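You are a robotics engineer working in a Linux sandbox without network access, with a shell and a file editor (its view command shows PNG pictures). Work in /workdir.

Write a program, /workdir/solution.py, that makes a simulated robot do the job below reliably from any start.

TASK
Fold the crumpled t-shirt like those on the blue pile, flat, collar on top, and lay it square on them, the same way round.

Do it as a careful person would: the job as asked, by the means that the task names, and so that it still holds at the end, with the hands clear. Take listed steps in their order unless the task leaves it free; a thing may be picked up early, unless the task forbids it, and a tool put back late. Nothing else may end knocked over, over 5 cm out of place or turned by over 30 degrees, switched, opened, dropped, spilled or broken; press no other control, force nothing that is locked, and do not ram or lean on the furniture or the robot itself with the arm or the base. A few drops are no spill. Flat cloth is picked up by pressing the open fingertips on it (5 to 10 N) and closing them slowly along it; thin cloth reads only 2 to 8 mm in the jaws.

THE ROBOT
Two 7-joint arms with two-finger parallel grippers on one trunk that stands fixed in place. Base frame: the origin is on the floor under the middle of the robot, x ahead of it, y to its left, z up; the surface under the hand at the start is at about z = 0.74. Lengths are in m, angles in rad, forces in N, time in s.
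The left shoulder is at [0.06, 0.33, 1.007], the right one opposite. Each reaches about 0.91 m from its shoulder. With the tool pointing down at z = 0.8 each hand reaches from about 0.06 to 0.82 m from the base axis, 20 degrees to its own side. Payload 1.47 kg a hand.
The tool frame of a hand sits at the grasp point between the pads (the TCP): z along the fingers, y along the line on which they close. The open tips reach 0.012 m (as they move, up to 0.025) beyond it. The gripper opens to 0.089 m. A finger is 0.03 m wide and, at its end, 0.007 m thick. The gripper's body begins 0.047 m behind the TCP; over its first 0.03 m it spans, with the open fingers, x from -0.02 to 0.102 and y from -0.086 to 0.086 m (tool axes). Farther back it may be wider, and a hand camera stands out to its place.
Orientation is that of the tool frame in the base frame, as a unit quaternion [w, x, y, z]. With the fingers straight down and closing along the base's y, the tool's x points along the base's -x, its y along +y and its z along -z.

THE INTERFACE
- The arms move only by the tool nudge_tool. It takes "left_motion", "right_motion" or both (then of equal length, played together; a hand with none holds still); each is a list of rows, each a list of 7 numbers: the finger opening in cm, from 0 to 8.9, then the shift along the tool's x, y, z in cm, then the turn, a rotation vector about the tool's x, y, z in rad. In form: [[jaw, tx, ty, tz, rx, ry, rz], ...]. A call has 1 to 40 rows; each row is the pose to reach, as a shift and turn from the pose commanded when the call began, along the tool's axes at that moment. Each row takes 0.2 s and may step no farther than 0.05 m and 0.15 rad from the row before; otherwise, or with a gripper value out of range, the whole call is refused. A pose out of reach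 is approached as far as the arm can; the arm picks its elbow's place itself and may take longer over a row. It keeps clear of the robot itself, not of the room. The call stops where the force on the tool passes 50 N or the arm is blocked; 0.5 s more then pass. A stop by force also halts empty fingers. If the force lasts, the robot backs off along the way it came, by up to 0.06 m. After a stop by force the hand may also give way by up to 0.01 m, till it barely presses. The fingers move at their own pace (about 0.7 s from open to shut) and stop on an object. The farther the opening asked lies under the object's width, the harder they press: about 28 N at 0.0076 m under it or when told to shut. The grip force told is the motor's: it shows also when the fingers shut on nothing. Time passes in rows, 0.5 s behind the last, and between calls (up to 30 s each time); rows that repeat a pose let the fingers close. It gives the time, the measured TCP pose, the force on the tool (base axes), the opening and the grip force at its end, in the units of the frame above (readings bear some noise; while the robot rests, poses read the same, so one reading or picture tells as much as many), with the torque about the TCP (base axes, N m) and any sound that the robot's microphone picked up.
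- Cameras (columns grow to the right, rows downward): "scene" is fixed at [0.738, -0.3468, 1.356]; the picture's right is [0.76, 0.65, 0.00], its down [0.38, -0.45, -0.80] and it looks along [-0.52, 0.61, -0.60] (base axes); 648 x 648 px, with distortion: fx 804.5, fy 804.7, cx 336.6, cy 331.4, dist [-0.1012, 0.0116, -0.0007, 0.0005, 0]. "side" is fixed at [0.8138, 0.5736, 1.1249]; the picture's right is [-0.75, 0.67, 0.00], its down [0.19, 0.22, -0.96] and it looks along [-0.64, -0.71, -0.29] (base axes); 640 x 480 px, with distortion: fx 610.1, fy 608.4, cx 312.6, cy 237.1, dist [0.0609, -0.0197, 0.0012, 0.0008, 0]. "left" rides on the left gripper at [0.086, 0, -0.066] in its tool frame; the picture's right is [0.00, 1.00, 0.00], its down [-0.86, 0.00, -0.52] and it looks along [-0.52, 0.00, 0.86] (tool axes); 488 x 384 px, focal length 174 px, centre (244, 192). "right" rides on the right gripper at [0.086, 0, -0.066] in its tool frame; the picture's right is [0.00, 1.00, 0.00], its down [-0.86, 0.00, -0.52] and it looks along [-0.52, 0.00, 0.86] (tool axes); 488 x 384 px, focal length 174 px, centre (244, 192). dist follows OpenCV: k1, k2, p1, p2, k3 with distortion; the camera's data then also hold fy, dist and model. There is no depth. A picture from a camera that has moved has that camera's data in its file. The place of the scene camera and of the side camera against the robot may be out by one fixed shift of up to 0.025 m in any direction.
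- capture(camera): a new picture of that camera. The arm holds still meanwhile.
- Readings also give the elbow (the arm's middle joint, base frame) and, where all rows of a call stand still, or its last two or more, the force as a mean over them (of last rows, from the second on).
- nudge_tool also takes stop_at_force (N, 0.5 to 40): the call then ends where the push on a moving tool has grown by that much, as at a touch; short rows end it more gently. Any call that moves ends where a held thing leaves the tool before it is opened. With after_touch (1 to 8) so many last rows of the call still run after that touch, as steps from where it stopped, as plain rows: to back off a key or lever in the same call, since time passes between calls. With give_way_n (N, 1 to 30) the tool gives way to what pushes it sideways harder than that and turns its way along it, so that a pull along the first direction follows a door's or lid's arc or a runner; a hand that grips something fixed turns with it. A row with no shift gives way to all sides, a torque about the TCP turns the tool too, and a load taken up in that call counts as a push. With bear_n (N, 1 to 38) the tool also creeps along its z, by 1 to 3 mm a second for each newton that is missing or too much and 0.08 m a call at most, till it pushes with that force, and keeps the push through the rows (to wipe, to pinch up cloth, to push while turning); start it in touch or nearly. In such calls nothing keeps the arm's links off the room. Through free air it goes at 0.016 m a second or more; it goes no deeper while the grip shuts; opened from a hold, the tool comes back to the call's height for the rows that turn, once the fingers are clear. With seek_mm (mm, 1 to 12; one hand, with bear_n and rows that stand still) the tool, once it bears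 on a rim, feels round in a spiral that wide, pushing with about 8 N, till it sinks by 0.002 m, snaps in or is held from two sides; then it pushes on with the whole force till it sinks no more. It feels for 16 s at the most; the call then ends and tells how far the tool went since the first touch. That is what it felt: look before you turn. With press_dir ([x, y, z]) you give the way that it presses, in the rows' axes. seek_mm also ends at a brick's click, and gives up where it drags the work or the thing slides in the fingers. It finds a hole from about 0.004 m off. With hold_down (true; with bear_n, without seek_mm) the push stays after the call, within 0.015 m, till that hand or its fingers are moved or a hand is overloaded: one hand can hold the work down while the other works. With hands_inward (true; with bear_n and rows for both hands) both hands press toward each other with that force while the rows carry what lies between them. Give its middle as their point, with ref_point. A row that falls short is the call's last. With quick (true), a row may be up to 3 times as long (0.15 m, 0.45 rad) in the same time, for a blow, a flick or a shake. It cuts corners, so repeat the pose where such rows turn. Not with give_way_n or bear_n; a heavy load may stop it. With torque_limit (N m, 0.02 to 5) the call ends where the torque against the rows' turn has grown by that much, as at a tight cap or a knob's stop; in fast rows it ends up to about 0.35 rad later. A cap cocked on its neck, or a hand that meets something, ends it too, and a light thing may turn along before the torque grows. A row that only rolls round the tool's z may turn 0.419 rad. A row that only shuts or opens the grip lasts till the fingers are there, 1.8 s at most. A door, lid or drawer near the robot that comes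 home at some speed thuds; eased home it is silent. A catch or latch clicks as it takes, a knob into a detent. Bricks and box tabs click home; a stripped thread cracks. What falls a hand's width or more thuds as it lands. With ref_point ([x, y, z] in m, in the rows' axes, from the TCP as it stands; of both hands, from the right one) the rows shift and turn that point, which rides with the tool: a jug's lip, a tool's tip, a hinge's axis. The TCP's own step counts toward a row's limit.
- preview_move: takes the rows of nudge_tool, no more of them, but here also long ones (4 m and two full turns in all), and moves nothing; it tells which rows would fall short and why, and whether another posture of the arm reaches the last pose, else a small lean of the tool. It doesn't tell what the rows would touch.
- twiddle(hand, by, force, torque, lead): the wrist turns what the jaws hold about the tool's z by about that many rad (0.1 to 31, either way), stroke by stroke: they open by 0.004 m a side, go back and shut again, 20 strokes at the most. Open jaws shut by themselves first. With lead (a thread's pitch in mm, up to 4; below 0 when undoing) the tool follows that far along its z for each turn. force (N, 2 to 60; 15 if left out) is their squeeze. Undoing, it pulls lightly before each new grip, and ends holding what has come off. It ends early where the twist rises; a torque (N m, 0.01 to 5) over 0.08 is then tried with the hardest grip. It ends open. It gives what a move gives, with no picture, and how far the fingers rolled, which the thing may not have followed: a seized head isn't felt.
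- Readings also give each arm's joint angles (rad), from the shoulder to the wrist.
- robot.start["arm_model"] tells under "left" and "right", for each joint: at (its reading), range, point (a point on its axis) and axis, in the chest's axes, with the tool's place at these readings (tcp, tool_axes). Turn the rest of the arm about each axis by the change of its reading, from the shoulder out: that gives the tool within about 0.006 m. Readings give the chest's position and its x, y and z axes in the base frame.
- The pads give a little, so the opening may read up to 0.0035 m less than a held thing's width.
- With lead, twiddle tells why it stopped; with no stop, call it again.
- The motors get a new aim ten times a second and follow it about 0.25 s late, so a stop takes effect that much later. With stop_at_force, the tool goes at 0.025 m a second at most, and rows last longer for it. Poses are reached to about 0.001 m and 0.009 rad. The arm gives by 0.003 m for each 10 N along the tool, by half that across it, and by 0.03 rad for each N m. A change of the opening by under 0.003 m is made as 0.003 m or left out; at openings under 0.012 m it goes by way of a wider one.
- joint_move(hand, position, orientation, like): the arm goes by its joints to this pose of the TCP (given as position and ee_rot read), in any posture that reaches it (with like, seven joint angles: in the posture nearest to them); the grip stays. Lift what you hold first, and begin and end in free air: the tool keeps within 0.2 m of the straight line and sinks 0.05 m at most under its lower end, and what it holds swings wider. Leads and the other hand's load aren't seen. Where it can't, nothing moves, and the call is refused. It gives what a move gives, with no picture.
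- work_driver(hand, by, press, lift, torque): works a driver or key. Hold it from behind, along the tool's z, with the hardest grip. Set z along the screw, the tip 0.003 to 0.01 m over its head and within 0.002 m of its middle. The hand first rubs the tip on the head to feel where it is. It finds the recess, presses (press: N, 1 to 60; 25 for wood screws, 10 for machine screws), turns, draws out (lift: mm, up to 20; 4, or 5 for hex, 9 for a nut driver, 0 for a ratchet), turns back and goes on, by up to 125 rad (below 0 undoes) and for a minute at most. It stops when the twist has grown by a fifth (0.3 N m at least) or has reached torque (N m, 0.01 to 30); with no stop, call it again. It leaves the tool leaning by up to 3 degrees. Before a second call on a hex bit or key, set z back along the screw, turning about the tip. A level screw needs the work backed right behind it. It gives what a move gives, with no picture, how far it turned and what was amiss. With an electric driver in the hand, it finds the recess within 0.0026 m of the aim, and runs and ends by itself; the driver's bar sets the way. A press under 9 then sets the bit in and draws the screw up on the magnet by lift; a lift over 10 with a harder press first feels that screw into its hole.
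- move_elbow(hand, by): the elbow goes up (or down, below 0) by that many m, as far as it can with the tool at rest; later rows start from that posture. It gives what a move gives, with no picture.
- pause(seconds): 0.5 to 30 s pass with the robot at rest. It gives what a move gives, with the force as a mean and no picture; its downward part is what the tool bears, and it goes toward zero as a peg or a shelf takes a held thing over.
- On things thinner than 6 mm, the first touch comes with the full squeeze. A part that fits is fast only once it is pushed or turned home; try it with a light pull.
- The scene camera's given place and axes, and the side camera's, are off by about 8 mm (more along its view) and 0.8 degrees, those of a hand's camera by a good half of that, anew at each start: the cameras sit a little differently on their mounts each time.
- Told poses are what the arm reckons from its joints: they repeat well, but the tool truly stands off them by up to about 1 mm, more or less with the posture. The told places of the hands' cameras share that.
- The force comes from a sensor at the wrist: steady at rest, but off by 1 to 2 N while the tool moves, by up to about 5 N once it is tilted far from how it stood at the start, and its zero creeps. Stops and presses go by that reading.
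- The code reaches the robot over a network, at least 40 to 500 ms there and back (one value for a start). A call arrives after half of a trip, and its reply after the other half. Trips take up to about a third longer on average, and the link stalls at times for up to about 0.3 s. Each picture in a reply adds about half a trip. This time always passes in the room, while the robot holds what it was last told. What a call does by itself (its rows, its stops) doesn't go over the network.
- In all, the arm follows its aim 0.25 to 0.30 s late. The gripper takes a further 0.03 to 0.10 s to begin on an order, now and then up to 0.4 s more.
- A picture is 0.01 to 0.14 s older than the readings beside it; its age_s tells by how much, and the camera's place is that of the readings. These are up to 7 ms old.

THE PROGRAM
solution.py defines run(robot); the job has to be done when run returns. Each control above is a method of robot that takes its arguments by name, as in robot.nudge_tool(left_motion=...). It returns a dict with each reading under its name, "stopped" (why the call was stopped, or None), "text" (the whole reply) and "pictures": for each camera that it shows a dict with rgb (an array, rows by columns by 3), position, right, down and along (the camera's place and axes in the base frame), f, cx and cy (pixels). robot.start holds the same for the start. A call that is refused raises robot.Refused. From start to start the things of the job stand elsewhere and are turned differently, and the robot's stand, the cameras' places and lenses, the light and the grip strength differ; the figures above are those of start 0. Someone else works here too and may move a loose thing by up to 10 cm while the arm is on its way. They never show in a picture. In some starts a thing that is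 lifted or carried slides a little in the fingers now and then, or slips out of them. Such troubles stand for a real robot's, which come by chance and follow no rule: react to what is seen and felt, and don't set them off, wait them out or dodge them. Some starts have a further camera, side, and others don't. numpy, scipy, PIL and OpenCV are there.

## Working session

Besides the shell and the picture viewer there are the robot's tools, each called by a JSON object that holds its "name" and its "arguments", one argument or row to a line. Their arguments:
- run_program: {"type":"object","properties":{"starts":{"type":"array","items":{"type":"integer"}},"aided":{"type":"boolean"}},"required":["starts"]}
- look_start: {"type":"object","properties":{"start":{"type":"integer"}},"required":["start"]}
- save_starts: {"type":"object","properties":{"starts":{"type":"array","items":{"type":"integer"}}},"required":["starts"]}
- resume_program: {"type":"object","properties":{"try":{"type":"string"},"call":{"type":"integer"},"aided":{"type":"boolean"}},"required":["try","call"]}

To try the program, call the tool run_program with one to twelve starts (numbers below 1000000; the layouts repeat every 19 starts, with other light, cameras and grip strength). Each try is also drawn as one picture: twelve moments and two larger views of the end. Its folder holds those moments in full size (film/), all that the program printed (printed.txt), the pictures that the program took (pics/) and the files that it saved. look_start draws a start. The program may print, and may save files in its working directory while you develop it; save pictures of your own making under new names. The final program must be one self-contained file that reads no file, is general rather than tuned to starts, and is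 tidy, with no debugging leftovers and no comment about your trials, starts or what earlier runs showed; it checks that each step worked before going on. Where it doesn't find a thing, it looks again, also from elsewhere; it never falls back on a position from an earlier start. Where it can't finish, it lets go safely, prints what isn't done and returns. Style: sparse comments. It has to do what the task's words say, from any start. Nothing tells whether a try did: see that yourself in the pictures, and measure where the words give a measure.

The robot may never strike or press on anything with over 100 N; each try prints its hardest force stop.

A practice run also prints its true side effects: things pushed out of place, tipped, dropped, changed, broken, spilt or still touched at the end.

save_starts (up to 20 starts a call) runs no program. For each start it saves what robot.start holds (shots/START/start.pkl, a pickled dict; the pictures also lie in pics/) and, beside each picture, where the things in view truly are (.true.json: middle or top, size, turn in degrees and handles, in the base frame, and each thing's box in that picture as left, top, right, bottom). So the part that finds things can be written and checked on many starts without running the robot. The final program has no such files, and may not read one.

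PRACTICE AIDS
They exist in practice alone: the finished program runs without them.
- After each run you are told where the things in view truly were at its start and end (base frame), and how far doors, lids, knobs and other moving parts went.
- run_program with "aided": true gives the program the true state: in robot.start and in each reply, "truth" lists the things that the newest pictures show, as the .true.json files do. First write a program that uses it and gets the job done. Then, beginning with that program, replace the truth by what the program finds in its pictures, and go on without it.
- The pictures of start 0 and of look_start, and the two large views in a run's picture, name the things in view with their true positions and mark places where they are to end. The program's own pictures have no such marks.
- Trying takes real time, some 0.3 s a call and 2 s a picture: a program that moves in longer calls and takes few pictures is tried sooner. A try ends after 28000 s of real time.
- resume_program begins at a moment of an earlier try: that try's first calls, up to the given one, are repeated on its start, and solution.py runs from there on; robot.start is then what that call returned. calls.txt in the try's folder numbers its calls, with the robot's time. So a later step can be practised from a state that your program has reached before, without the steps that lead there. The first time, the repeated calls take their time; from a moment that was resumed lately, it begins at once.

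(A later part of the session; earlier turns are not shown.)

View /workdir/viz/o.png

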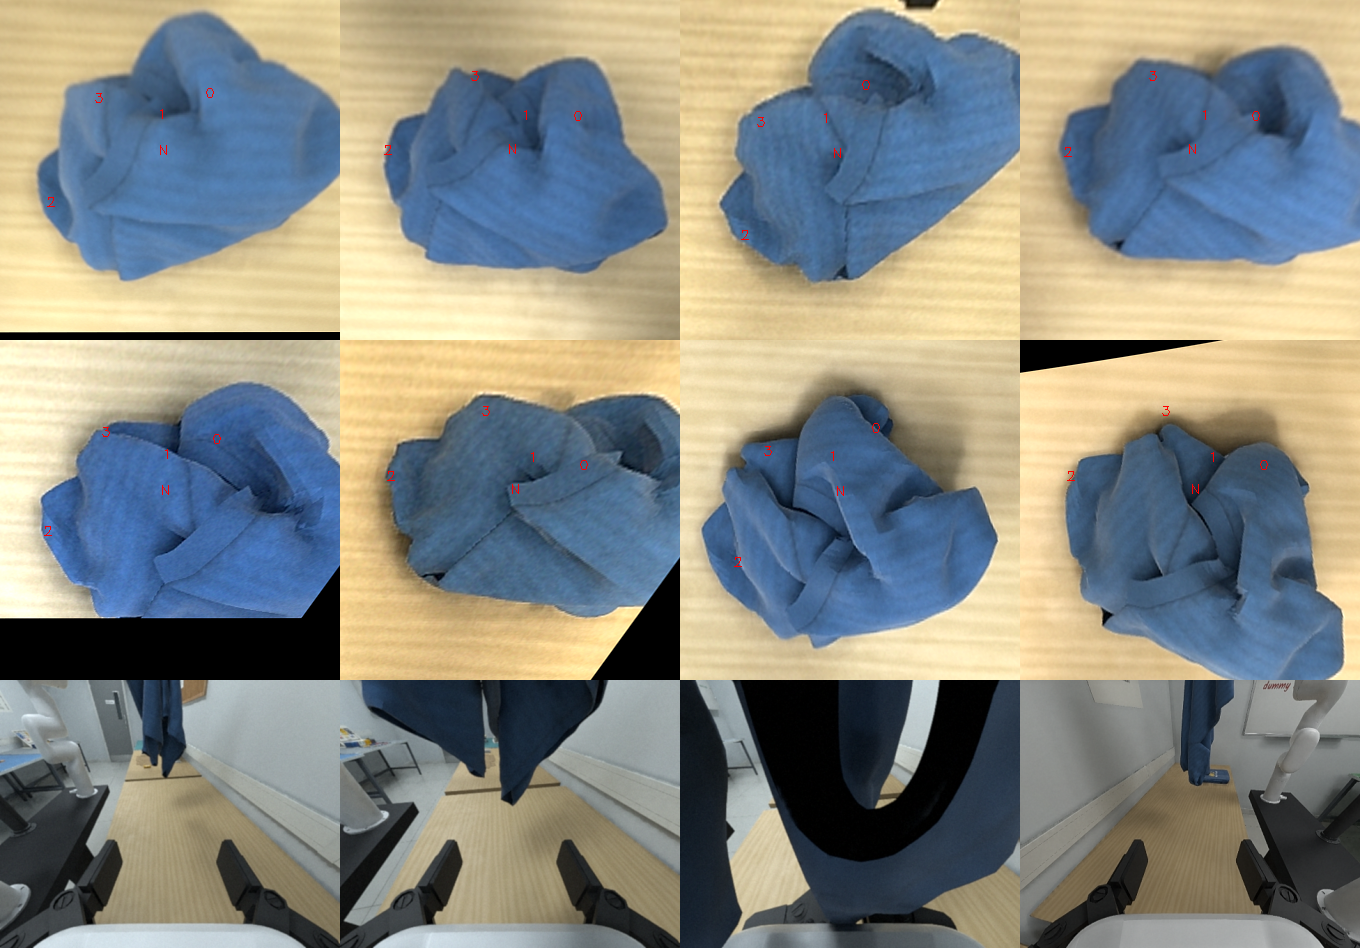

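```bash
cd /workdir; ls; ls runs; cat src/base1.py
```

```text
dry
pics
runs
shots
solution.py
src
start0
viz
002_start9
003_start0
005_start0
005_start19
005_start38
005_start57
007_start109
007_start128
007_start14
007_start147
007_start166
007_start185
007_start204
007_start223
007_start33
007_start52
007_start71
007_start90
import time, pickle, os, glob
import numpy as np
import cv2
from scipy.spatial.transform import Rotation as Rot

HANDS = ("left", "right")
OUT = np.diag([1.0, -1.0, -1.0])
SIDE = {"left": 1.0, "right": -1.0}
OTHER = {"left": "right", "right": "left"}
LOGF = open('log.txt','a')
def log(*a):
    print(*[np.round(x,3).tolist() if isinstance(x,(np.ndarray,float,np.floating)) else x for x in a], file=LOGF, flush=True)
def V(*a): return np.array(a, float)
def Rz(a): return np.array([[np.cos(a), -np.sin(a), 0], [np.sin(a), np.cos(a), 0], [0, 0, 1]])
def Ry(a): return np.array([[np.cos(a), 0, np.sin(a)], [0, 1, 0], [-np.sin(a), 0, np.cos(a)]])
def tool(yaw=0.0, tilt=0.0, roll=0.0):
    return Rz(yaw) @ Ry(-tilt) @ OUT @ Rz(roll)
def rotvec(R): return Rot.from_matrix(R).as_rotvec()
def turn(v): return Rot.from_rotvec(v).as_matrix()
def wrap(a, half=np.pi): return (a + half) % (2 * half) - half
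def norm(v): return float(np.linalg.norm(v))

class Arm:
    def __init__(s, start, hand):
        m = start["arm_model"][hand]
        chest = np.array(start["chest position"])
        s.at, s.lim = np.array(m["at"]), np.array(m["range"])
        s.point, s.axis = np.array(m["point"]) + chest, np.array(m["axis"])
        s.axis /= np.linalg.norm(s.axis, axis=1)[:, None]
        s.tcp, s.axes = np.array(m["tcp"]) + chest, np.array(m["tool_axes"]).T
        s.shoulder = s.point[0]
        s.sign = s.axis[0, 2]
    def fk(s, q):
        T = turn(s.axis * (q - s.at)[:, None])
        R, t = np.eye(3), np.zeros(3)
        P, A = np.empty((7, 3)), np.empty((7, 3))
        for i in range(7):
            P[i], A[i] = R @ s.point[i] + t, R @ s.axis[i]
            R = R @ T[i]
            t = P[i] - R @ s.point[i]
        return R @ s.tcp + t, R @ s.axes, P, A
    def ik(s, p, R, q=None, n=40):
        if q is None:
            d = p - 0.25 * R[:, 2] - s.shoulder
            q = np.array([s.sign * np.arctan2(d[1], d[0]), 0.0, 0, 1.6, 0, 1.0, 0])
        q = np.array(q, float)
        for k in range(n):
            p1, R1, P, A = s.fk(q)
            e = np.r_[p - p1, 0.3 * rotvec(R @ R1.T)]
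            err = np.linalg.norm(e)
            if err < 5e-4 and k > 3: break
            J = np.vstack([np.cross(A, p1 - P).T, 0.3 * A.T])
            Ji = J.T @ np.linalg.inv(J @ J.T + (1e-4 + 0.02*err) * np.eye(6))
            dq = Ji @ e
            if k < n - 10: dq += (np.eye(7) - Ji @ J) @ np.array([0, 0, -0.3 * q[2], 0, 0, 0, 0])
            q = np.clip(q + dq * min(1, 0.5 / (np.abs(dq).max()+1e-9)), s.lim[:, 0] + 0.08, s.lim[:, 1] - 0.08)
        return q, err
    def bearing(s, p): return np.arctan2(p[1] - s.shoulder[1], p[0] - s.shoulder[0])
    def lean(s, p, span=0.60):
        a = np.linspace(0, 2.2, 111)
        r = np.hypot(*(p[:2] - s.shoulder[:2]))
        d = np.hypot(r - 0.247 * np.sin(a) - 0.076 * np.cos(a), p[2] - s.shoulder[2] + 0.247 * np.cos(a) - 0.076 * np.sin(a))
        ok = d <= max(span, d.min() + 0.012)
        i = np.argmax(ok)
        return a[i], d[i]
    def pose(s, p, yaw, least=0.0):
        p = np.asarray(p, float)
        b = s.bearing(p)
        return tool(b, max(least, s.lean(p)[0]), b - yaw)

class Bot:
    def __init__(s, robot):
        s.r = robot
        s.st = robot.start
        st0 = robot.start if "arm_model" in robot.start else pickle.load(open('/workdir/shots/0/start.pkl','rb'))
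        s.arm = {h: Arm(st0, h) for h in HANDS}
        s.jaw = {h: (8.9 if s.st[h + "_opening"] > 0.08 else (0.0 if s.st[h+"_grasp_force"]>3 else 100*s.st[h + "_opening"])) for h in HANDS}
        s.truth = None; s.note(s.st); s.n=0; s.t0=time.time()
    def note(s, r):
        for t in r.get("truth") or []:
            if t['name']=='blue t-shirt': s.truth = t
    def corners(s): return np.array(s.truth['own_corners'])
    def pos(s, h): return np.array(s.st[h + "_position"], float)
    def rot(s, h):
        w, x, y, z = s.st[h + "_ee_rot"]
        return Rot.from_quat([x, y, z, w]).as_matrix()
    def rows(s, h, poses):
        p0, R0 = s.pos(h), s.rot(h)
        return [[float(j), *(100 * R0.T @ (p - p0)).tolist(), *rotvec(R0.T @ R).tolist()] for p, R, j in poses]
    def play(s, paths, **kw):
        n = len(next(iter(paths.values())))
        for i in range(0, n, 40):
            s.st = s.r.nudge_tool(**{h + "_motion": s.rows(h, p[i:i + 40]) for h, p in paths.items()}, **kw)
            for h, p in paths.items(): s.jaw[h] = p[i:i + 40][-1][2]
            s.show({h:p[i:i+40][-1][0] for h,p in paths.items()}, f'nudge{min(40,n-i)} {kw}')
            if s.st["stopped"]: break
        return s.st
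    def show(s, hs, what):
        s.note(s.st); s.n+=1
        log(f"#{s.n} t={s.st['time']} real={time.time()-s.t0:.0f} {what}", 'STOP '+s.st['stopped'] if s.st['stopped'] else '')
        for h,p in hs.items(): log("    ", h, s.pos(h), f'err={norm(p-s.pos(h)):.3f}', 'F',s.st[h+"_contact_force"], 'jaw',s.st[h+"_opening"], s.st[h+"_grasp_force"], np.round(s.st[h+"_joint angles"],1).tolist())
        s.tr(s.st)
    def tr(s,r):
        for t in r.get('truth') or []:
            if t['name']=='blue t-shirt': log("     truth", t['own_corners'], t['neck'], t['lies_open'], t['top_z'])
    def trace(s, ways, step=0.045, rate=0.14, hold=0, **kw):
        """ways: hand -> list of (position, rotation or yaw, jaw); equal lengths."""
        cur = {h: (s.pos(h), s.rot(h), s.jaw[h]) for h in ways}
        fine = {h: [cur[h]] for h in ways}
        cost = [0.0]
        for k in range(len(next(iter(ways.values())))):
            seg = {}
            for h in ways:
                g = list(ways[h][k]) + [None] * 3
                p0, R0, j0 = cur[h]
                p = p0 if g[0] is None else np.array(g[0], float)
                R = R0 if g[1] is None else s.arm[h].pose(p, g[1]) if np.ndim(g[1]) == 0 else g[1]
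                seg[h] = p0, R0, p, rotvec(R0.T @ R), j0 if g[2] is None else g[2]
                cur[h] = p, R, seg[h][4]
            c = max(max(norm(p - p0) / step, norm(v) / rate) for p0, _, p, v, _ in seg.values())
            c = max(c, 1e-3)
            for u in np.arange(1, 41) / 40:
                cost.append(cost[-1] + c / 40)
                for h, (p0, R0, p, v, j) in seg.items(): fine[h].append((p0 + u * (p - p0), R0, u * v, j))
        n = int(np.ceil(cost[-1] * 1.0 - 1e-6))
        paths = {h: [] for h in ways}
        for c in np.arange(1, n + 1) * cost[-1] / n:
            i = int(np.clip(np.searchsorted(cost, c - 1e-9), 1, len(cost) - 1))
            u = (c - cost[i - 1]) / (cost[i] - cost[i - 1])
            for h in ways:
                p, R0, v, j = fine[h][i]
                k = (i - 1) % 40 + 1
                w = (k - 1 + u) / k
                start = fine[h][i - k][0]
                paths[h].append((start + w * (p - start), R0 @ turn(w * v), j))
        for h in ways: paths[h] += [paths[h][-1]] * hold
        return s.play(paths, **kw)
    def go(s, step=0.045, rate=0.14, hold=0, opts={}, **goals):
        return s.trace({h: [g] for h, g in goals.items()}, step, rate, hold, **opts)
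    def fast(s, **goals): return s.go(step=0.11, rate=0.35, opts=dict(quick=True), **goals)
    def jump(s, h, p, R):
        p=np.array(p,float)
        if np.ndim(R)==0: R=s.arm[h].pose(p,R)
        q, err = s.arm[h].ik(p, R)
        x,y,z,w = Rot.from_matrix(R).as_quat()
        s.st = s.r.joint_move(hand=h, position=p.tolist(), orientation=[w,x,y,z], like=q.tolist())
        s.show({h:p},f'jump {q.round(1)} {err:.3f}')
    def shot(s, cam, tag=''):
        r = s.r.capture(camera=cam); s.note(r); s.n+=1
        log(f"#{s.n} capture {cam} {tag}"); s.tr(r)
        pic=r["pictures"][cam]
        pickle.dump((pic,s.truth,{k:v for k,v in s.st.items() if k not in('pictures','text')}),open(f'cap_{s.n:03d}_{cam}_{tag}.pkl','wb'))
        return pic
    def grip(s, **jaws):
        return s.play({h: [(s.pos(h), s.rot(h), j)] for h, j in jaws.items()})
    def pinch(s, spots, gap=4.0, bear=6):
        """spots: hand -> (xy, yaw)"""
        ways = {h: [(V(*p[:2], 0.86), y, gap), (V(*p[:2], 0.772), y, gap)] for h, (p, y) in spots.items()}
        s.trace({h:w[:1] for h,w in ways.items()}, 0.11, 0.35, quick=True)
        s.trace({h:w[1:] for h,w in ways.items()}, 0.03)
        s.play({h: [(s.pos(h), s.rot(h), j) for j in (gap, gap, gap*.75, gap/2, gap/4, 0)] for h in spots}, bear_n=bear)
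def start_id(robot):
    for f in glob.glob('/workdir/shots/*/start.pkl'):
        if pickle.load(open(f,'rb'))['left_position']==robot.start['left_position']: return int(f.split('/')[-2])
```

```bash
cd /workdir; diff <(cat src/base1.py) solution.py | sed 's/^> //' ; cat dry/fake.py; cat viz/common.py viz/ov.py viz/m.py
```

```text
164a165,252
IDS= {(0.4625, -0.0156, 1.0305): 0, (0.3906, 0.0263, 1.0616): 1, (0.4944, 0.0095, 1.027): 2, (0.4604, 0.0455, 1.0287): 3, (0.4608, -0.0422, 0.9957): 4, (0.462, 0.0301, 0.9961): 5, (0.462, -0.029, 1.024): 6, (0.3904, 0.0311, 1.0856): 7, (0.4619, 0.0274, 1.0283): 8, (0.4632, 0.0123, 1.0886): 9, (0.462, -0.0257, 1.0847): 10, (0.4617, 0.0311, 0.9962): 11}

def air_grab(b,h,p,tilt=1.45):
    sg=-SIDE[h]
    R=tool(sg*1.4,tilt)
    d=R[:,2]
    b.fast(**{h:(p-0.13*d,R,8.9)})
    return R,d
def overview(b,tag):
    b.fast(left=([0.42,0.2,1.28],tool(0,0.3)),right=([0.42,-0.2,1.28],tool(0,0.3)))
    b.shot('left',tag); b.shot('right',tag)
def release(b):
    b.grip(left=5,right=5)
    b.fast(**{h:(b.pos(h)+V(0,0,0.12),) for h in HANDS})
def lay(b,hw,hang,xa,xb,yaw,mode):
    # hands side by side, from xa (high) to xb (low)
    def pts(x,z): return {h:(V(x,SIDE[h]*hw,z),yaw[h],0) for h in HANDS}
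    b.go(**pts(xa,0.74+hang+0.06))
    b.shot('left','held')
    if mode=='fling':
        xm=(xa+xb)/2
        b.go(**pts(xb-0.1*np.sign(xb-xa),0.74+hang+0.06))
        W=[pts(xa,0.74+hang+0.05),pts(xa,0.74+hang*0.7),pts(xm,0.74+hang*0.3)]
        b.trace({h:[w[h] for w in W] for h in HANDS},0.145,0.43,quick=True)
        b.go(**pts(xb,0.785))
    else:
        W=[pts(xa+(xb-xa)*u,0.785+(hang-0.03)*f) for u,f in ((0.0,1),(0.3,0.8),(0.55,0.55),(0.75,0.3),(0.9,0.08),(1,0))]
        b.trace({h:[w[h] for w in W] for h in HANDS})
    release(b)
def stretch(b,hw0,hw1,z,yaw,x=0.5):
    b.go(**{h:(V(x,SIDE[h]*hw0,z),yaw[h],0) for h in HANDS})
    b.go(step=0.02,opts=dict(stop_at_force=3),**{h:(V(x,SIDE[h]*hw1,z),yaw[h],0) for h in HANDS})
    d=norm(b.pos('left')-b.pos('right')); log('taut at',d)
    return d/2-0.008
def run(robot):
    log(os.getcwd(), time.time()%100000)
    b = Bot(robot)
    v=IDS[tuple(robot.start['left_position'])]
    log('variant',v)
    C=b.corners(); c=np.array(b.truth['centre'])
    tip=C[2]+0.015*(c-C[2])/norm(c-C[2])
    b.jump('left',[tip[0],tip[1],0.95],0.0)
    b.jump('right',[0.5,-0.45,1.05],tool(1.4,1.45))
    b.pinch({'left':(tip,0.0)})
    b.go(left=([0.5,0.0,1.05],-0.3))
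    b.fast(left=([0.52,0.08,1.66],-0.5))
    robot.pause(seconds=1.0); b.n+=1
    b.shot('right','hangS')
    target = 3 if v<6 else 0
    p=b.corners()[target]+V(0,0,0.025)
    R,d=air_grab(b,'right',p)
    b.shot('right','near')
    p=b.corners()[target]+V(0,0,0.025)
    b.go(right=(p+0.01*d,R),step=0.03)
    b.grip(right=0)
    b.shot('right','got')
    yaw={'left':-1.4,'right':1.4}
    if v<6:
        hw=stretch(b,0.29,0.36,1.3,yaw)
        if v%2==0: lay(b,hw,0.5,0.8,0.32,yaw,'fling' if v==2 else '')
        else: lay(b,hw,0.5,0.3,0.8,yaw,'fling' if v==3 else '')
        overview(b,'SS')
    elif v<8:
        hw=stretch(b,0.33,0.40,1.3,yaw)
        if v%2==0: lay(b,hw,0.45,0.78,0.32,yaw,'')
        else: lay(b,hw,0.45,0.3,0.78,yaw,'')
        overview(b,'diag')
    else:
        b.fast(left=([0.52,0.25,1.3],-0.8),right=([0.52,-0.15,1.3],0.8))
        b.grip(left=8.9)
        b.fast(left=([0.5,0.45,1.1],tool(-1.4,1.45)),right=([0.52,-0.08,1.66],0.5))
        robot.pause(seconds=1.0); b.n+=1
        b.shot('left','hangH')
        if v<10:
            for x,y in ((0.3,0.3),(0.62,0.35)):
                b.fast(left=([x,y,1.2],tool(np.arctan2(-0.08-y,0.52-x),1.5)))
                b.shot('left','hangH')
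        C=b.corners(); p=C[1]+V(0,0,0.02)
        R,d=air_grab(b,'left',p)
        b.shot('left','near')
        p=b.corners()[1]+V(0,0,0.02)
        b.go(left=(p,R),step=0.03)
        b.grip(left=0)
        hw=stretch(b,0.17,0.26,1.42,yaw)
        if v%2==0: lay(b,hw,0.62,0.8,0.30,yaw,'fling' if v==10 else '')
        else: lay(b,hw,0.62,0.25,0.78,yaw,'fling' if v==11 else '')
        overview(b,'HH')
    log(time.time()%100000)
import pickle, numpy as np, sys, json, copy
from scipy.spatial.transform import Rotation as Rot
class Refused(Exception): pass
class Fake:
    Refused=Refused
    def __init__(s,i,Arm):
        s.start=pickle.load(open(f'/workdir/shots/{i}/start.pkl','rb'))
        s.start['truth']=json.load(open(f'/workdir/shots/{i}/pics/000_right.true.json'))['things']+json.load(open(f'/workdir/shots/{i}/pics/000_left.true.json'))['things']
        s.st=dict(s.start); s.arm={h:Arm(s.start,h) for h in ('left','right')}; s.n=0
    def setp(s,h,p,R):
        q,e=s.arm[h].ik(p,R,s.st[h+'_joint angles'],n=30)
        if e>0.003: print('call',s.n,'unreachable',h,p.round(2),round(e,3),q.round(1))
        x,y,z,w=Rot.from_matrix(R).as_quat(); s.st[h+'_position']=p.tolist(); s.st[h+'_ee_rot']=[w,x,y,z]; s.st[h+'_joint angles']=q.tolist()
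    def nudge_tool(s,left_motion=None,right_motion=None,quick=False,**k):
        s.st=dict(s.st); s.n+=1
        for h,m in (('left',left_motion),('right',right_motion)):
            if m is None: continue
            assert 1<=len(m)<=40
            p0=np.array(s.st[h+'_position']); w,x,y,z=s.st[h+'_ee_rot']; R0=Rot.from_quat([x,y,z,w]).as_matrix()
            lp,lR=p0,R0; f=3 if quick else 1
            for r in m:
                p=p0+R0@np.array(r[1:4])/100; R=R0@Rot.from_rotvec(r[4:]).as_matrix()
                assert 0<=r[0]<=8.9
                assert np.linalg.norm(p-lp)<=0.05*f and Rot.from_matrix(lR.T@R).magnitude()<=0.15*f,(np.linalg.norm(p-lp),Rot.from_matrix(lR.T@R).magnitude())
                s.setp(h,p,R); lp,lR=p,R
            s.st[h+'_opening']=max(0.004,m[-1][0]/100); n=len(m)
        s.st['time']=round(s.st['time']+0.2*n+0.8,1)
        return s.st
    def joint_move(s,hand,position,orientation,like):
        s.st=dict(s.st); s.n+=1; s.st[hand+'_joint angles']=like; w,x,y,z=orientation
        s.setp(hand,np.array(position),Rot.from_quat([x,y,z,w]).as_matrix()); s.st['time']+=3; return s.st
    def capture(s,camera): s.n+=1; return s.st
    def pause(s,seconds): s.n+=1; return s.st
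if __name__=='__main__':
    sys.path.insert(0,'/workdir'); import solution
    for i in sys.argv[1:]:
        f=Fake(int(i),solution.Arm); solution.run(f); print(i,'time',f.st['time'])
import pickle, json, numpy as np, cv2
from PIL import Image
def project(pic, P):
    d=np.asarray(P,float)-np.asarray(pic['position'])
    z=d@np.asarray(pic['along']); x=d@np.asarray(pic['right'])/z; y=d@np.asarray(pic['down'])/z
    if pic.get('dist') is not None:
        k1,k2,p1,p2,k3=pic['dist']; r2=x*x+y*y; g=1+k1*r2+k2*r2**2+k3*r2**3
        x,y=x*g+2*p1*x*y+p2*(r2+2*x*x), y*g+p1*(r2+2*y*y)+2*p2*x*y
        z=np.where(r2>1,-1,z)
    return pic['cx']+pic['f']*x, pic['cy']+pic.get('fy',pic['f'])*y, z
def ortho(pic,z,xr,yr,res=0.002):
    xs=np.arange(xr[1],xr[0],-res); ys=np.arange(yr[1],yr[0],-res)
    X,Y=np.meshgrid(xs,ys,indexing='ij')
    u,v,d=project(pic,np.stack([X,Y,np.full_like(X,z)],-1))
    u=np.where(d>0.01,u,-10); 
    return cv2.remap(pic['rgb'],u.astype('f4'),v.astype('f4'),cv2.INTER_CUBIC)
def grid(im,xr,yr,res=0.002,step=0.1):
    im=im.copy()
    for x in np.arange(np.ceil(xr[0]/step)*step,xr[1],step):
        r=int((xr[1]-x)/res); cv2.line(im,(0,r),(12,r),(255,0,0),1); cv2.putText(im,f'{x:.1f}',(14,r+4),0,0.4,(255,0,0),1)
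        for y in np.arange(np.ceil(yr[0]/step)*step,yr[1],step):
            cv2.circle(im,(int((yr[1]-y)/res),r),1,(255,0,0),-1)
    for y in np.arange(np.ceil(yr[0]/step)*step,yr[1],step):
        c=int((yr[1]-y)/res); cv2.putText(im,f'{y:.1f}',(c-12,12),0,0.4,(255,0,0),1)
    return im
import sys,glob; sys.path.insert(0,'/workdir/viz')
from common import *
def blend(pics,xr,yr,res,z=0.745):
    xs=np.arange(xr[1],xr[0],-res); ys=np.arange(yr[1],yr[0],-res)
    X,Y=np.meshgrid(xs,ys,indexing='ij'); P=np.stack([X,Y,np.full_like(X,z)],-1)
    best=np.full(X.shape,-1.0); out=np.zeros(X.shape+(3,),'u1')
    for pic in pics:
        u,v,d=project(pic,P); ok=(d>0.05)&(u>0)&(u<487)&(v>0)&(v<215)
        w=np.where(ok,1/np.linalg.norm(P-pic['position'],axis=-1),-1)
        im=ortho(pic,z,xr,yr,res); m=w>best; out[m]=im[m]; best=np.maximum(best,w)
    return out
if __name__=='__main__':
    tiles=[]; xr=(0.15,1.0); yr=(-0.5,0.5); res=0.0022
    for d in sys.argv[1:]:
        fs=sorted(glob.glob(d+'/cap_*.pkl'))[-2:]
        L=[pickle.load(open(f,'rb')) for f in fs]
        im=blend([l[0] for l in L],xr,yr,res)
        im=np.clip(im*(170/np.percentile(im,90)),0,255).astype('u1')
        t=L[-1][1]
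        for k,c in enumerate(t['own_corners']+[t['neck']]):
            cv2.putText(im,'0123N'[k],(int((yr[1]-c[1])/res)-4,int((xr[1]-c[0])/res)+4),0,0.45,(255,0,0),1)
        cv2.putText(im,d.split('/')[-1]+' '+fs[-1].split('_')[-1][:-4],(3,14),0,0.5,(255,255,255),1)
        tiles.append(im)
    while len(tiles)%3: tiles.append(tiles[0]*0)
    Image.fromarray(np.vstack([np.hstack(tiles[i:i+3]) for i in range(0,len(tiles),3)])).save('viz/o.png')
import sys, numpy as np, cv2, glob
# usage: m.py out cols height files...
out,cols,h=sys.argv[1],int(sys.argv[2]),int(sys.argv[3])
ims=[]
for f in sys.argv[4:]:
    rot=0
    if '@' in f: f,rot=f.split('@'); rot=int(rot)
    im=cv2.imread(f)
    if im is None: print('missing',f); continue
    im=np.ascontiguousarray(np.rot90(im,rot))
    im=cv2.resize(im,(int(im.shape[1]*h/im.shape[0]),h),interpolation=cv2.INTER_CUBIC if h>im.shape[0] else cv2.INTER_AREA)
    cv2.putText(im,f.replace('runs/','').replace('pics/','').replace('.png','').replace('.jpg',''),(3,12),0,0.42,(0,0,255),1); ims.append(im)
rows=[np.hstack(ims[i:i+cols]) for i in range(0,len(ims),cols)]
w=max(r.shape[1] for r in rows)
cv2.imwrite(out,np.vstack([np.pad(r,((0,0),(0,w-r.shape[1]),(0,0))) for r in rows]))
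```

```bash
cd /workdir; python3 viz/ov.py runs/007_start128 runs/007_start147 runs/007_start14 runs/007_start33 runs/007_start166 runs/007_start185; ls runs/007_start128 runs/007_start128/film; cat runs/007_start128/log.txt | cut -c1-220
```

```text
runs/007_start128:
calls.txt
cap_009_right_hangS.pkl
cap_011_right_near.pkl
cap_014_right_got.pkl
cap_018_left_held.pkl
cap_023_left_diag.pkl
cap_024_right_diag.pkl
film
film.png
log.txt
pics
printed.txt
solution.py

runs/007_start128/film:
00_0s.png
01_11s.png
02_11s.png
03_16s.png
04_22s.png
05_27s.png
06_27s.png
07_33s.png
08_39s.png
09_44s.png
10_44s.png
11_47s.png
/workdir/runs/007_start128 10991.219
variant 6
#1 t=4.4 real=4 jump [ 0.8  0.6 -0.   1.2  0.   1.3  0.8] 0.000 
     left [0.494, -0.148, 0.95] err=0.000 F [0.0, 0.6, 0.1] jaw 0.089 0.1 [0.9, 0.6, -0.0, 1.2, 0.0, 1.3, 0.8]
     truth [[0.589, -0.3, 0.741], [0.572, -0.252, 0.741], [0.491, -0.134, 0.741], [0.591, -0.189, 0.741]] [0.536, -0.25, 0.838] 0.12 0.869
#2 t=10.8 real=11 jump [-0.6  0.4 -0.2  1.8  1.1  2.  -2.3] 0.000 
     right [0.5, -0.45, 1.05] err=0.000 F [-2.2, 0.7, 3.4] jaw 0.089 0.1 [-0.7, 0.4, -0.2, 1.8, 1.1, 2.0, -2.3]
     truth [[0.589, -0.3, 0.741], [0.572, -0.252, 0.741], [0.491, -0.134, 0.741], [0.591, -0.189, 0.741]] [0.536, -0.25, 0.838] 0.12 0.869
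#3 t=11.6 real=13 nudge1 {'quick': True} 
     left [0.495, -0.15, 0.866] err=0.007 F [0.3, -0.1, 2.0] jaw 0.04 0.0 [0.8, 0.7, -0.0, 1.3, 0.0, 1.1, 0.8]
     truth [[0.589, -0.3, 0.741], [0.572, -0.252, 0.741], [0.491, -0.134, 0.741], [0.591, -0.189, 0.741]] [0.536, -0.25, 0.838] 0.12 0.869
#4 t=13.1 real=31 nudge4 {} 
     left [0.492, -0.146, 0.766] err=0.006 F [-0.4, 0.0, 4.7] jaw 0.04 0.1 [0.8, 0.8, -0.0, 1.4, 0.0, 0.9, 0.8]
     truth [[0.589, -0.3, 0.741], [0.572, -0.252, 0.741], [0.493, -0.135, 0.741], [0.592, -0.189, 0.741]] [0.534, -0.244, 0.835] 0.12 0.868
#5 t=15.9 real=93 nudge6 {'bear_n': 6} 
     left [0.492, -0.147, 0.767] err=0.001 F [-0.3, -0.5, 5.4] jaw 0.005 16.0 [0.8, 0.8, -0.0, 1.4, 0.0, 0.9, 0.8]
     truth [[0.589, -0.3, 0.741], [0.572, -0.252, 0.741], [0.501, -0.147, 0.742], [0.592, -0.189, 0.741]] [0.534, -0.241, 0.834] 0.12 0.868
#6 t=18.3 real=140 nudge8 {} 
     left [0.5, 0.001, 1.046] err=0.004 F [-0.2, 0.0, -0.5] jaw 0.005 15.6 [0.6, 0.3, 0.0, 1.5, -0.0, 1.4, 0.3]
     truth [[0.556, -0.3, 0.741], [0.567, -0.249, 0.742], [0.508, -0.001, 1.021], [0.607, -0.192, 0.741]] [0.518, -0.095, 0.891] 0.15 1.038
#7 t=20.2 real=179 nudge6 {'quick': True} 
     left [0.52, 0.082, 1.659] err=0.002 F [0.4, 0.8, -2.6] jaw 0.004 15.3 [0.7, -0.1, -0.2, 1.2, -0.1, 0.2, 0.0]
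     truth [[0.571, 0.117, 0.919], [0.573, 0.023, 1.151], [0.539, 0.072, 1.675], [0.505, 0.103, 1.005]] [0.486, 0.004, 1.324] 0.07 1.696
#9 capture right hangS
     truth [[0.567, 0.073, 0.916], [0.567, -0.007, 1.155], [0.54, 0.071, 1.675], [0.503, 0.071, 1.005]] [0.461, -0.002, 1.33] 0.07 1.696
#10 t=24.2 real=223 nudge4 {'quick': True} 
     right [0.545, -0.056, 0.957] err=0.002 F [-2.0, 0.6, 3.4] jaw 0.089 0.1 [-0.1, 0.3, 0.2, 2.2, 1.7, 1.2, -2.5]
     truth [[0.569, 0.086, 0.917], [0.564, 0.002, 1.154], [0.539, 0.071, 1.676], [0.507, 0.092, 1.006]] [0.456, 0.014, 1.329] 0.07 1.696
#11 capture right near
     truth [[0.569, 0.088, 0.917], [0.565, 0.004, 1.154], [0.54, 0.071, 1.675], [0.507, 0.093, 1.006]] [0.457, 0.013, 1.328] 0.07 1.696
#12 t=27.0 real=252 nudge6 {} 
     right [0.57, 0.1, 0.94] err=0.003 F [-2.1, 0.5, 3.5] jaw 0.089 0.2 [0.1, 0.5, 0.4, 1.9, 1.9, 0.9, -2.5]
     truth [[0.566, 0.087, 0.917], [0.565, 0.0, 1.154], [0.54, 0.071, 1.675], [0.506, 0.087, 1.006]] [0.457, 0.011, 1.329] 0.07 1.696
#13 t=29.3 real=277 nudge1 {} 
     right [0.57, 0.1, 0.94] err=0.001 F [-2.1, 0.6, 3.4] jaw 0.002 23.0 [0.1, 0.5, 0.4, 1.9, 1.9, 0.9, -2.5]
     truth [[0.568, 0.092, 0.915], [0.57, 0.002, 1.154], [0.54, 0.071, 1.675], [0.503, 0.084, 1.006]] [0.457, 0.007, 1.329] 0.07 1.696
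#14 capture right got
     truth [[0.568, 0.092, 0.915], [0.57, 0.002, 1.154], [0.54, 0.071, 1.675], [0.504, 0.084, 1.006]] [0.457, 0.007, 1.329] 0.07 1.696
#15 t=32.9 real=339 nudge14 {} 
     left [0.5, 0.33, 1.3] err=0.000 F [-0.2, -0.3, -0.4] jaw 0.004 15.2 [0.8, -0.1, -0.7, 1.2, -0.1, 1.8, -1.4]
     right [0.501, -0.33, 1.3] err=0.001 F [-0.6, 1.6, -0.7] jaw 0.002 23.1 [-0.1, -0.1, 0.1, 1.2, 0.0, 1.8, -1.4]
     truth [[0.496, -0.355, 1.304], [0.443, -0.172, 1.122], [0.508, 0.32, 1.275], [0.512, -0.126, 0.805]] [0.504, 0.213, 0.952] 0.19 1.331
#16 t=36.6 real=388 nudge4 {'stop_at_force': 3} STOP stopped in row 4 (right hand): the force on the tool changed by as much as was asked; the commanded pose now lies on the row's line, as far along as the tool got
     left [0.5, 0.397, 1.3] err=0.003 F [-0.3, -2.1, -0.2] jaw 0.004 15.0 [0.7, -0.1, -0.8, 1.2, -0.1, 1.8, -1.5]
     right [0.5, -0.397, 1.3] err=0.003 F [-0.4, 3.6, -1.0] jaw 0.002 23.0 [-0.2, -0.1, 0.0, 1.2, 0.0, 1.7, -1.6]
     truth [[0.494, -0.422, 1.304], [0.47, -0.144, 1.189], [0.509, 0.388, 1.275], [0.491, -0.123, 0.853]] [0.506, 0.221, 0.978] 0.14 1.327
taut at 0.794
#17 t=38.7 real=425 nudge7 {} 
     left [0.78, 0.39, 1.249] err=0.001 F [-0.6, -0.9, -0.4] jaw 0.004 14.6 [0.4, 0.4, -0.7, 1.2, 0.4, 0.8, -1.7]
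     right [0.78, -0.387, 1.251] err=0.002 F [-1.0, 5.8, 0.0] jaw 0.002 23.1 [-0.1, 0.3, 0.1, 1.2, -0.0, 0.8, -1.5]
     truth [[0.773, -0.412, 1.251], [0.739, -0.137, 1.123], [0.801, 0.381, 1.233], [0.829, -0.123, 0.8]] [0.826, 0.222, 0.93] 0.19 1.269
#18 capture left held
     truth [[0.774, -0.412, 1.248], [0.712, -0.138, 1.127], [0.801, 0.38, 1.232], [0.836, -0.123, 0.799]] [0.824, 0.223, 0.928] 0.2 1.267
#19 t=42.7 real=492 nudge16 {} 
     left [0.321, 0.388, 0.784] err=0.002 F [-0.1, -0.8, -0.1] jaw 0.004 14.7 [0.4, -0.4, -0.8, 2.9, -0.5, 0.5, -1.3]
     right [0.319, -0.392, 0.784] err=0.003 F [0.0, 1.0, -0.6] jaw 0.002 23.1 [-0.2, -0.3, -0.0, 3.0, -0.0, 0.5, -1.6]
     truth [[0.314, -0.416, 0.789], [0.349, -0.144, 0.741], [0.324, 0.378, 0.757], [0.745, -0.116, 0.742]] [0.606, 0.23, 0.742] 0.64 0.813
#20 t=44.2 real=511 nudge1 {} 
     left [0.321, 0.388, 0.784] err=0.000 F [-0.2, 0.1, -0.1] jaw 0.05 0.0 [0.4, -0.4, -0.8, 2.9, -0.5, 0.5, -1.3]
     right [0.32, -0.392, 0.784] err=0.000 F [0.1, 0.1, -0.2] jaw 0.05 0.1 [-0.2, -0.3, -0.0, 3.0, -0.0, 0.5, -1.6]
     truth [[0.301, -0.402, 0.763], [0.349, -0.144, 0.741], [0.32, 0.367, 0.757], [0.745, -0.116, 0.742]] [0.607, 0.229, 0.742] 0.65 0.778
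#21 t=45.2 real=522 nudge2 {'quick': True} 
     left [0.322, 0.389, 0.904] err=0.000 F [0.0, 0.0, -0.1] jaw 0.05 0.0 [0.4, -0.8, -0.6, 2.8, -0.4, 1.1, -1.2]
     right [0.32, -0.392, 0.904] err=0.001 F [0.0, 0.4, 0.2] jaw 0.05 0.0 [-0.2, -0.7, -0.0, 2.8, -0.0, 1.0, -1.6]
     truth [[0.294, -0.403, 0.75], [0.349, -0.144, 0.741], [0.32, 0.367, 0.757], [0.745, -0.116, 0.742]] [0.607, 0.229, 0.742] 0.65 0.774
#22 t=47.0 real=528 nudge5 {'quick': True} 
     left [0.423, 0.199, 1.279] err=0.003 F [-0.2, 0.2, 0.0] jaw 0.05 0.0 [0.2, -0.3, 0.1, 1.5, -0.1, 1.7, 0.3]
     right [0.422, -0.202, 1.28] err=0.003 F [-0.4, 0.9, 0.0] jaw 0.05 0.0 [-0.6, -0.5, 0.6, 1.5, 0.2, 1.7, 0.1]
     truth [[0.294, -0.403, 0.75], [0.349, -0.144, 0.741], [0.32, 0.367, 0.757], [0.745, -0.116, 0.742]] [0.607, 0.229, 0.742] 0.65 0.774
#23 capture left diag
     truth [[0.294, -0.403, 0.75], [0.349, -0.144, 0.741], [0.32, 0.367, 0.757], [0.745, -0.116, 0.742]] [0.607, 0.229, 0.742] 0.65 0.774
#24 capture right diag
     truth [[0.294, -0.403, 0.75], [0.349, -0.144, 0.741], [0.32, 0.367, 0.757], [0.745, -0.116, 0.742]] [0.607, 0.229, 0.742] 0.65 0.774
11520.959
```

View /workdir/viz/o.png

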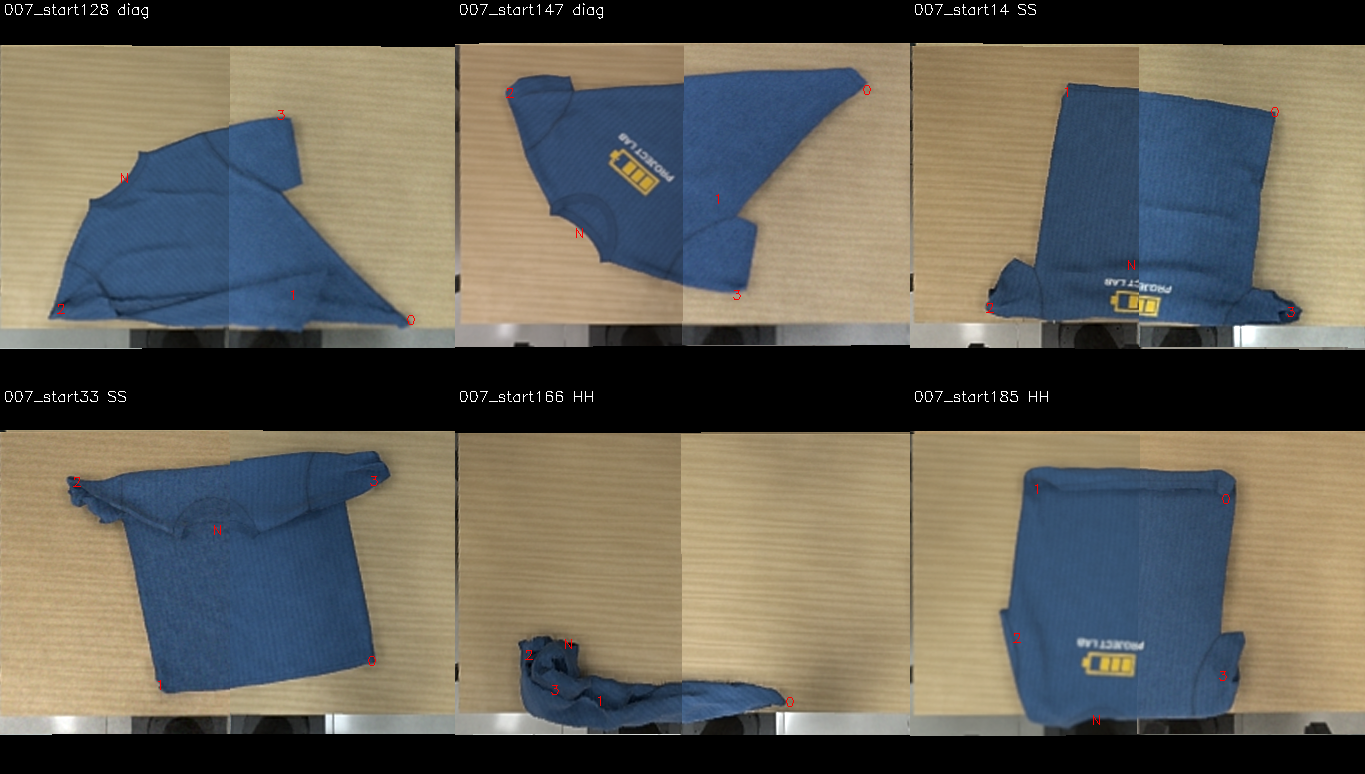

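View /workdir/start0/pics/000_scene.png

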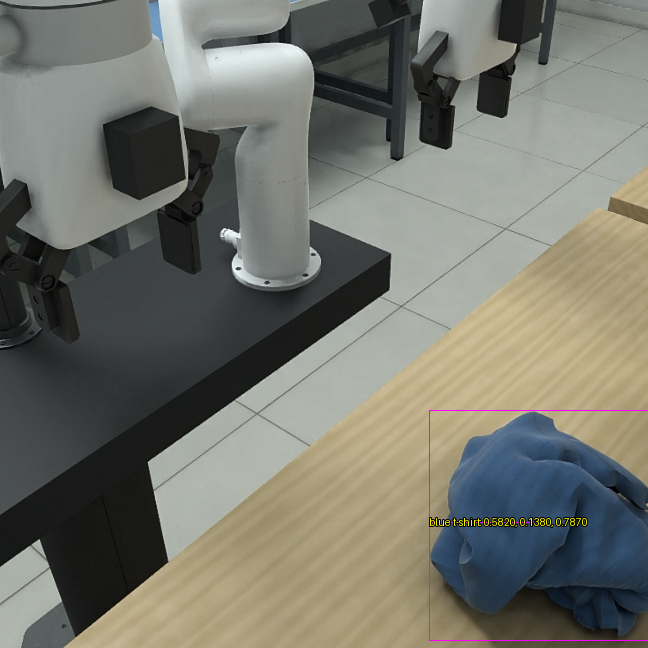

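```bash
cd /workdir; python3 viz/m.py viz/o.png 3 420 shots/0/pics/000_right.png shots/17/pics/000_right.png shots/1/pics/000_right.png shots/5/pics/000_right.png shots/17/pics/000_scene.png shots/1/pics/000_scene.png; python3 - <<'E'
import json,glob
for i in list(range(19)):
    T={}
    for f in glob.glob(f'shots/{i}/pics/*.true.json'):
        for t in json.load(open(f))['things']: T[t['name']]=t
    print(i,[(k,v.get('centre')) for k,v in T.items()])
print(json.dumps(json.load(open('shots/0/pics/000_right.true.json')))[:2500])
E
```

```text
0 [('blue t-shirt', [0.582, 0.138, 0.787]), ('folded blue t-shirt', [0.571, -0.369, 0.749])]
1 [('blue t-shirt', [0.471, 0.232, 0.787]), ('folded blue t-shirt', [0.471, -0.269, 0.749])]
2 [('blue t-shirt', [0.397, -0.071, 0.787]), ('folded blue t-shirt', [0.421, -0.519, 0.749])]
3 [('blue t-shirt', [0.546, 0.077, 0.787])]
4 [('blue t-shirt', [0.593, -0.148, 0.787])]
5 [('blue t-shirt', [0.591, 0.223, 0.787])]
6 [('blue t-shirt', [0.447, -0.18, 0.787])]
7 [('blue t-shirt', [0.48, -0.046, 0.787])]
8 [('blue t-shirt', [0.47, -0.309, 0.787]), ('folded blue t-shirt', [0.471, -0.719, 0.749])]
9 [('blue t-shirt', [0.436, -0.358, 0.787]), ('folded blue t-shirt', [0.471, -0.769, 0.749])]
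10 [('blue t-shirt', [0.547, 0.007, 0.787])]
11 [('blue t-shirt', [0.46, -0.259, 0.787]), ('folded blue t-shirt', [0.471, -0.669, 0.749])]
12 [('blue t-shirt', [0.387, -0.222, 0.787]), ('folded blue t-shirt', [0.471, -0.669, 0.749])]
13 [('blue t-shirt', [0.39, -0.115, 0.787]), ('folded blue t-shirt', [0.421, -0.519, 0.749])]
14 [('blue t-shirt', [0.516, -0.257, 0.787]), ('folded blue t-shirt', [0.521, -0.669, 0.749])]
15 [('blue t-shirt', [0.496, -0.052, 0.787]), ('folded blue t-shirt', [0.471, -0.469, 0.749])]
16 [('blue t-shirt', [0.448, -0.16, 0.787]), ('folded blue t-shirt', [0.421, -0.669, 0.749])]
17 [('blue t-shirt', [0.349, 0.5, 0.787]), ('folded blue t-shirt', [0.421, -0.019, 0.749])]
18 [('blue t-shirt', [0.462, -0.008, 0.787]), ('folded blue t-shirt', [0.521, -0.419, 0.749])]
{"time_s": 0.0, "things": [{"name": "blue t-shirt", "centre": [0.582, 0.138, 0.787], "corners": [[0.482, 0.208, 0.758], [0.569, 0.01, 0.826], [0.684, 0.077, 0.766], [0.585, 0.271, 0.742]], "top_z": 0.869, "own_corners": [[0.658, 0.099, 0.741], [0.637, 0.147, 0.741], [0.549, 0.258, 0.741], [0.653, 0.21, 0.741]], "lies_open": 0.12, "neck": [0.602, 0.146, 0.838], "box": [291, 177, 385, 248]}, {"name": "folded blue t-shirt", "centre": [0.554, -0.374, 0.769], "size": [0.286, 0.372, 0.02], "yaw": -89.0, "tilt": 0, "foot_top_z": [0.76, 0.779], "box": [63, 134, 208, 247]}, {"name": "folded blue t-shirt", "centre": [0.571, -0.369, 0.749], "size": [0.286, 0.372, 0.02], "yaw": -91.0, "tilt": 0, "foot_top_z": [0.736, 0.762], "box": [78, 134, 209, 240]}]}
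```

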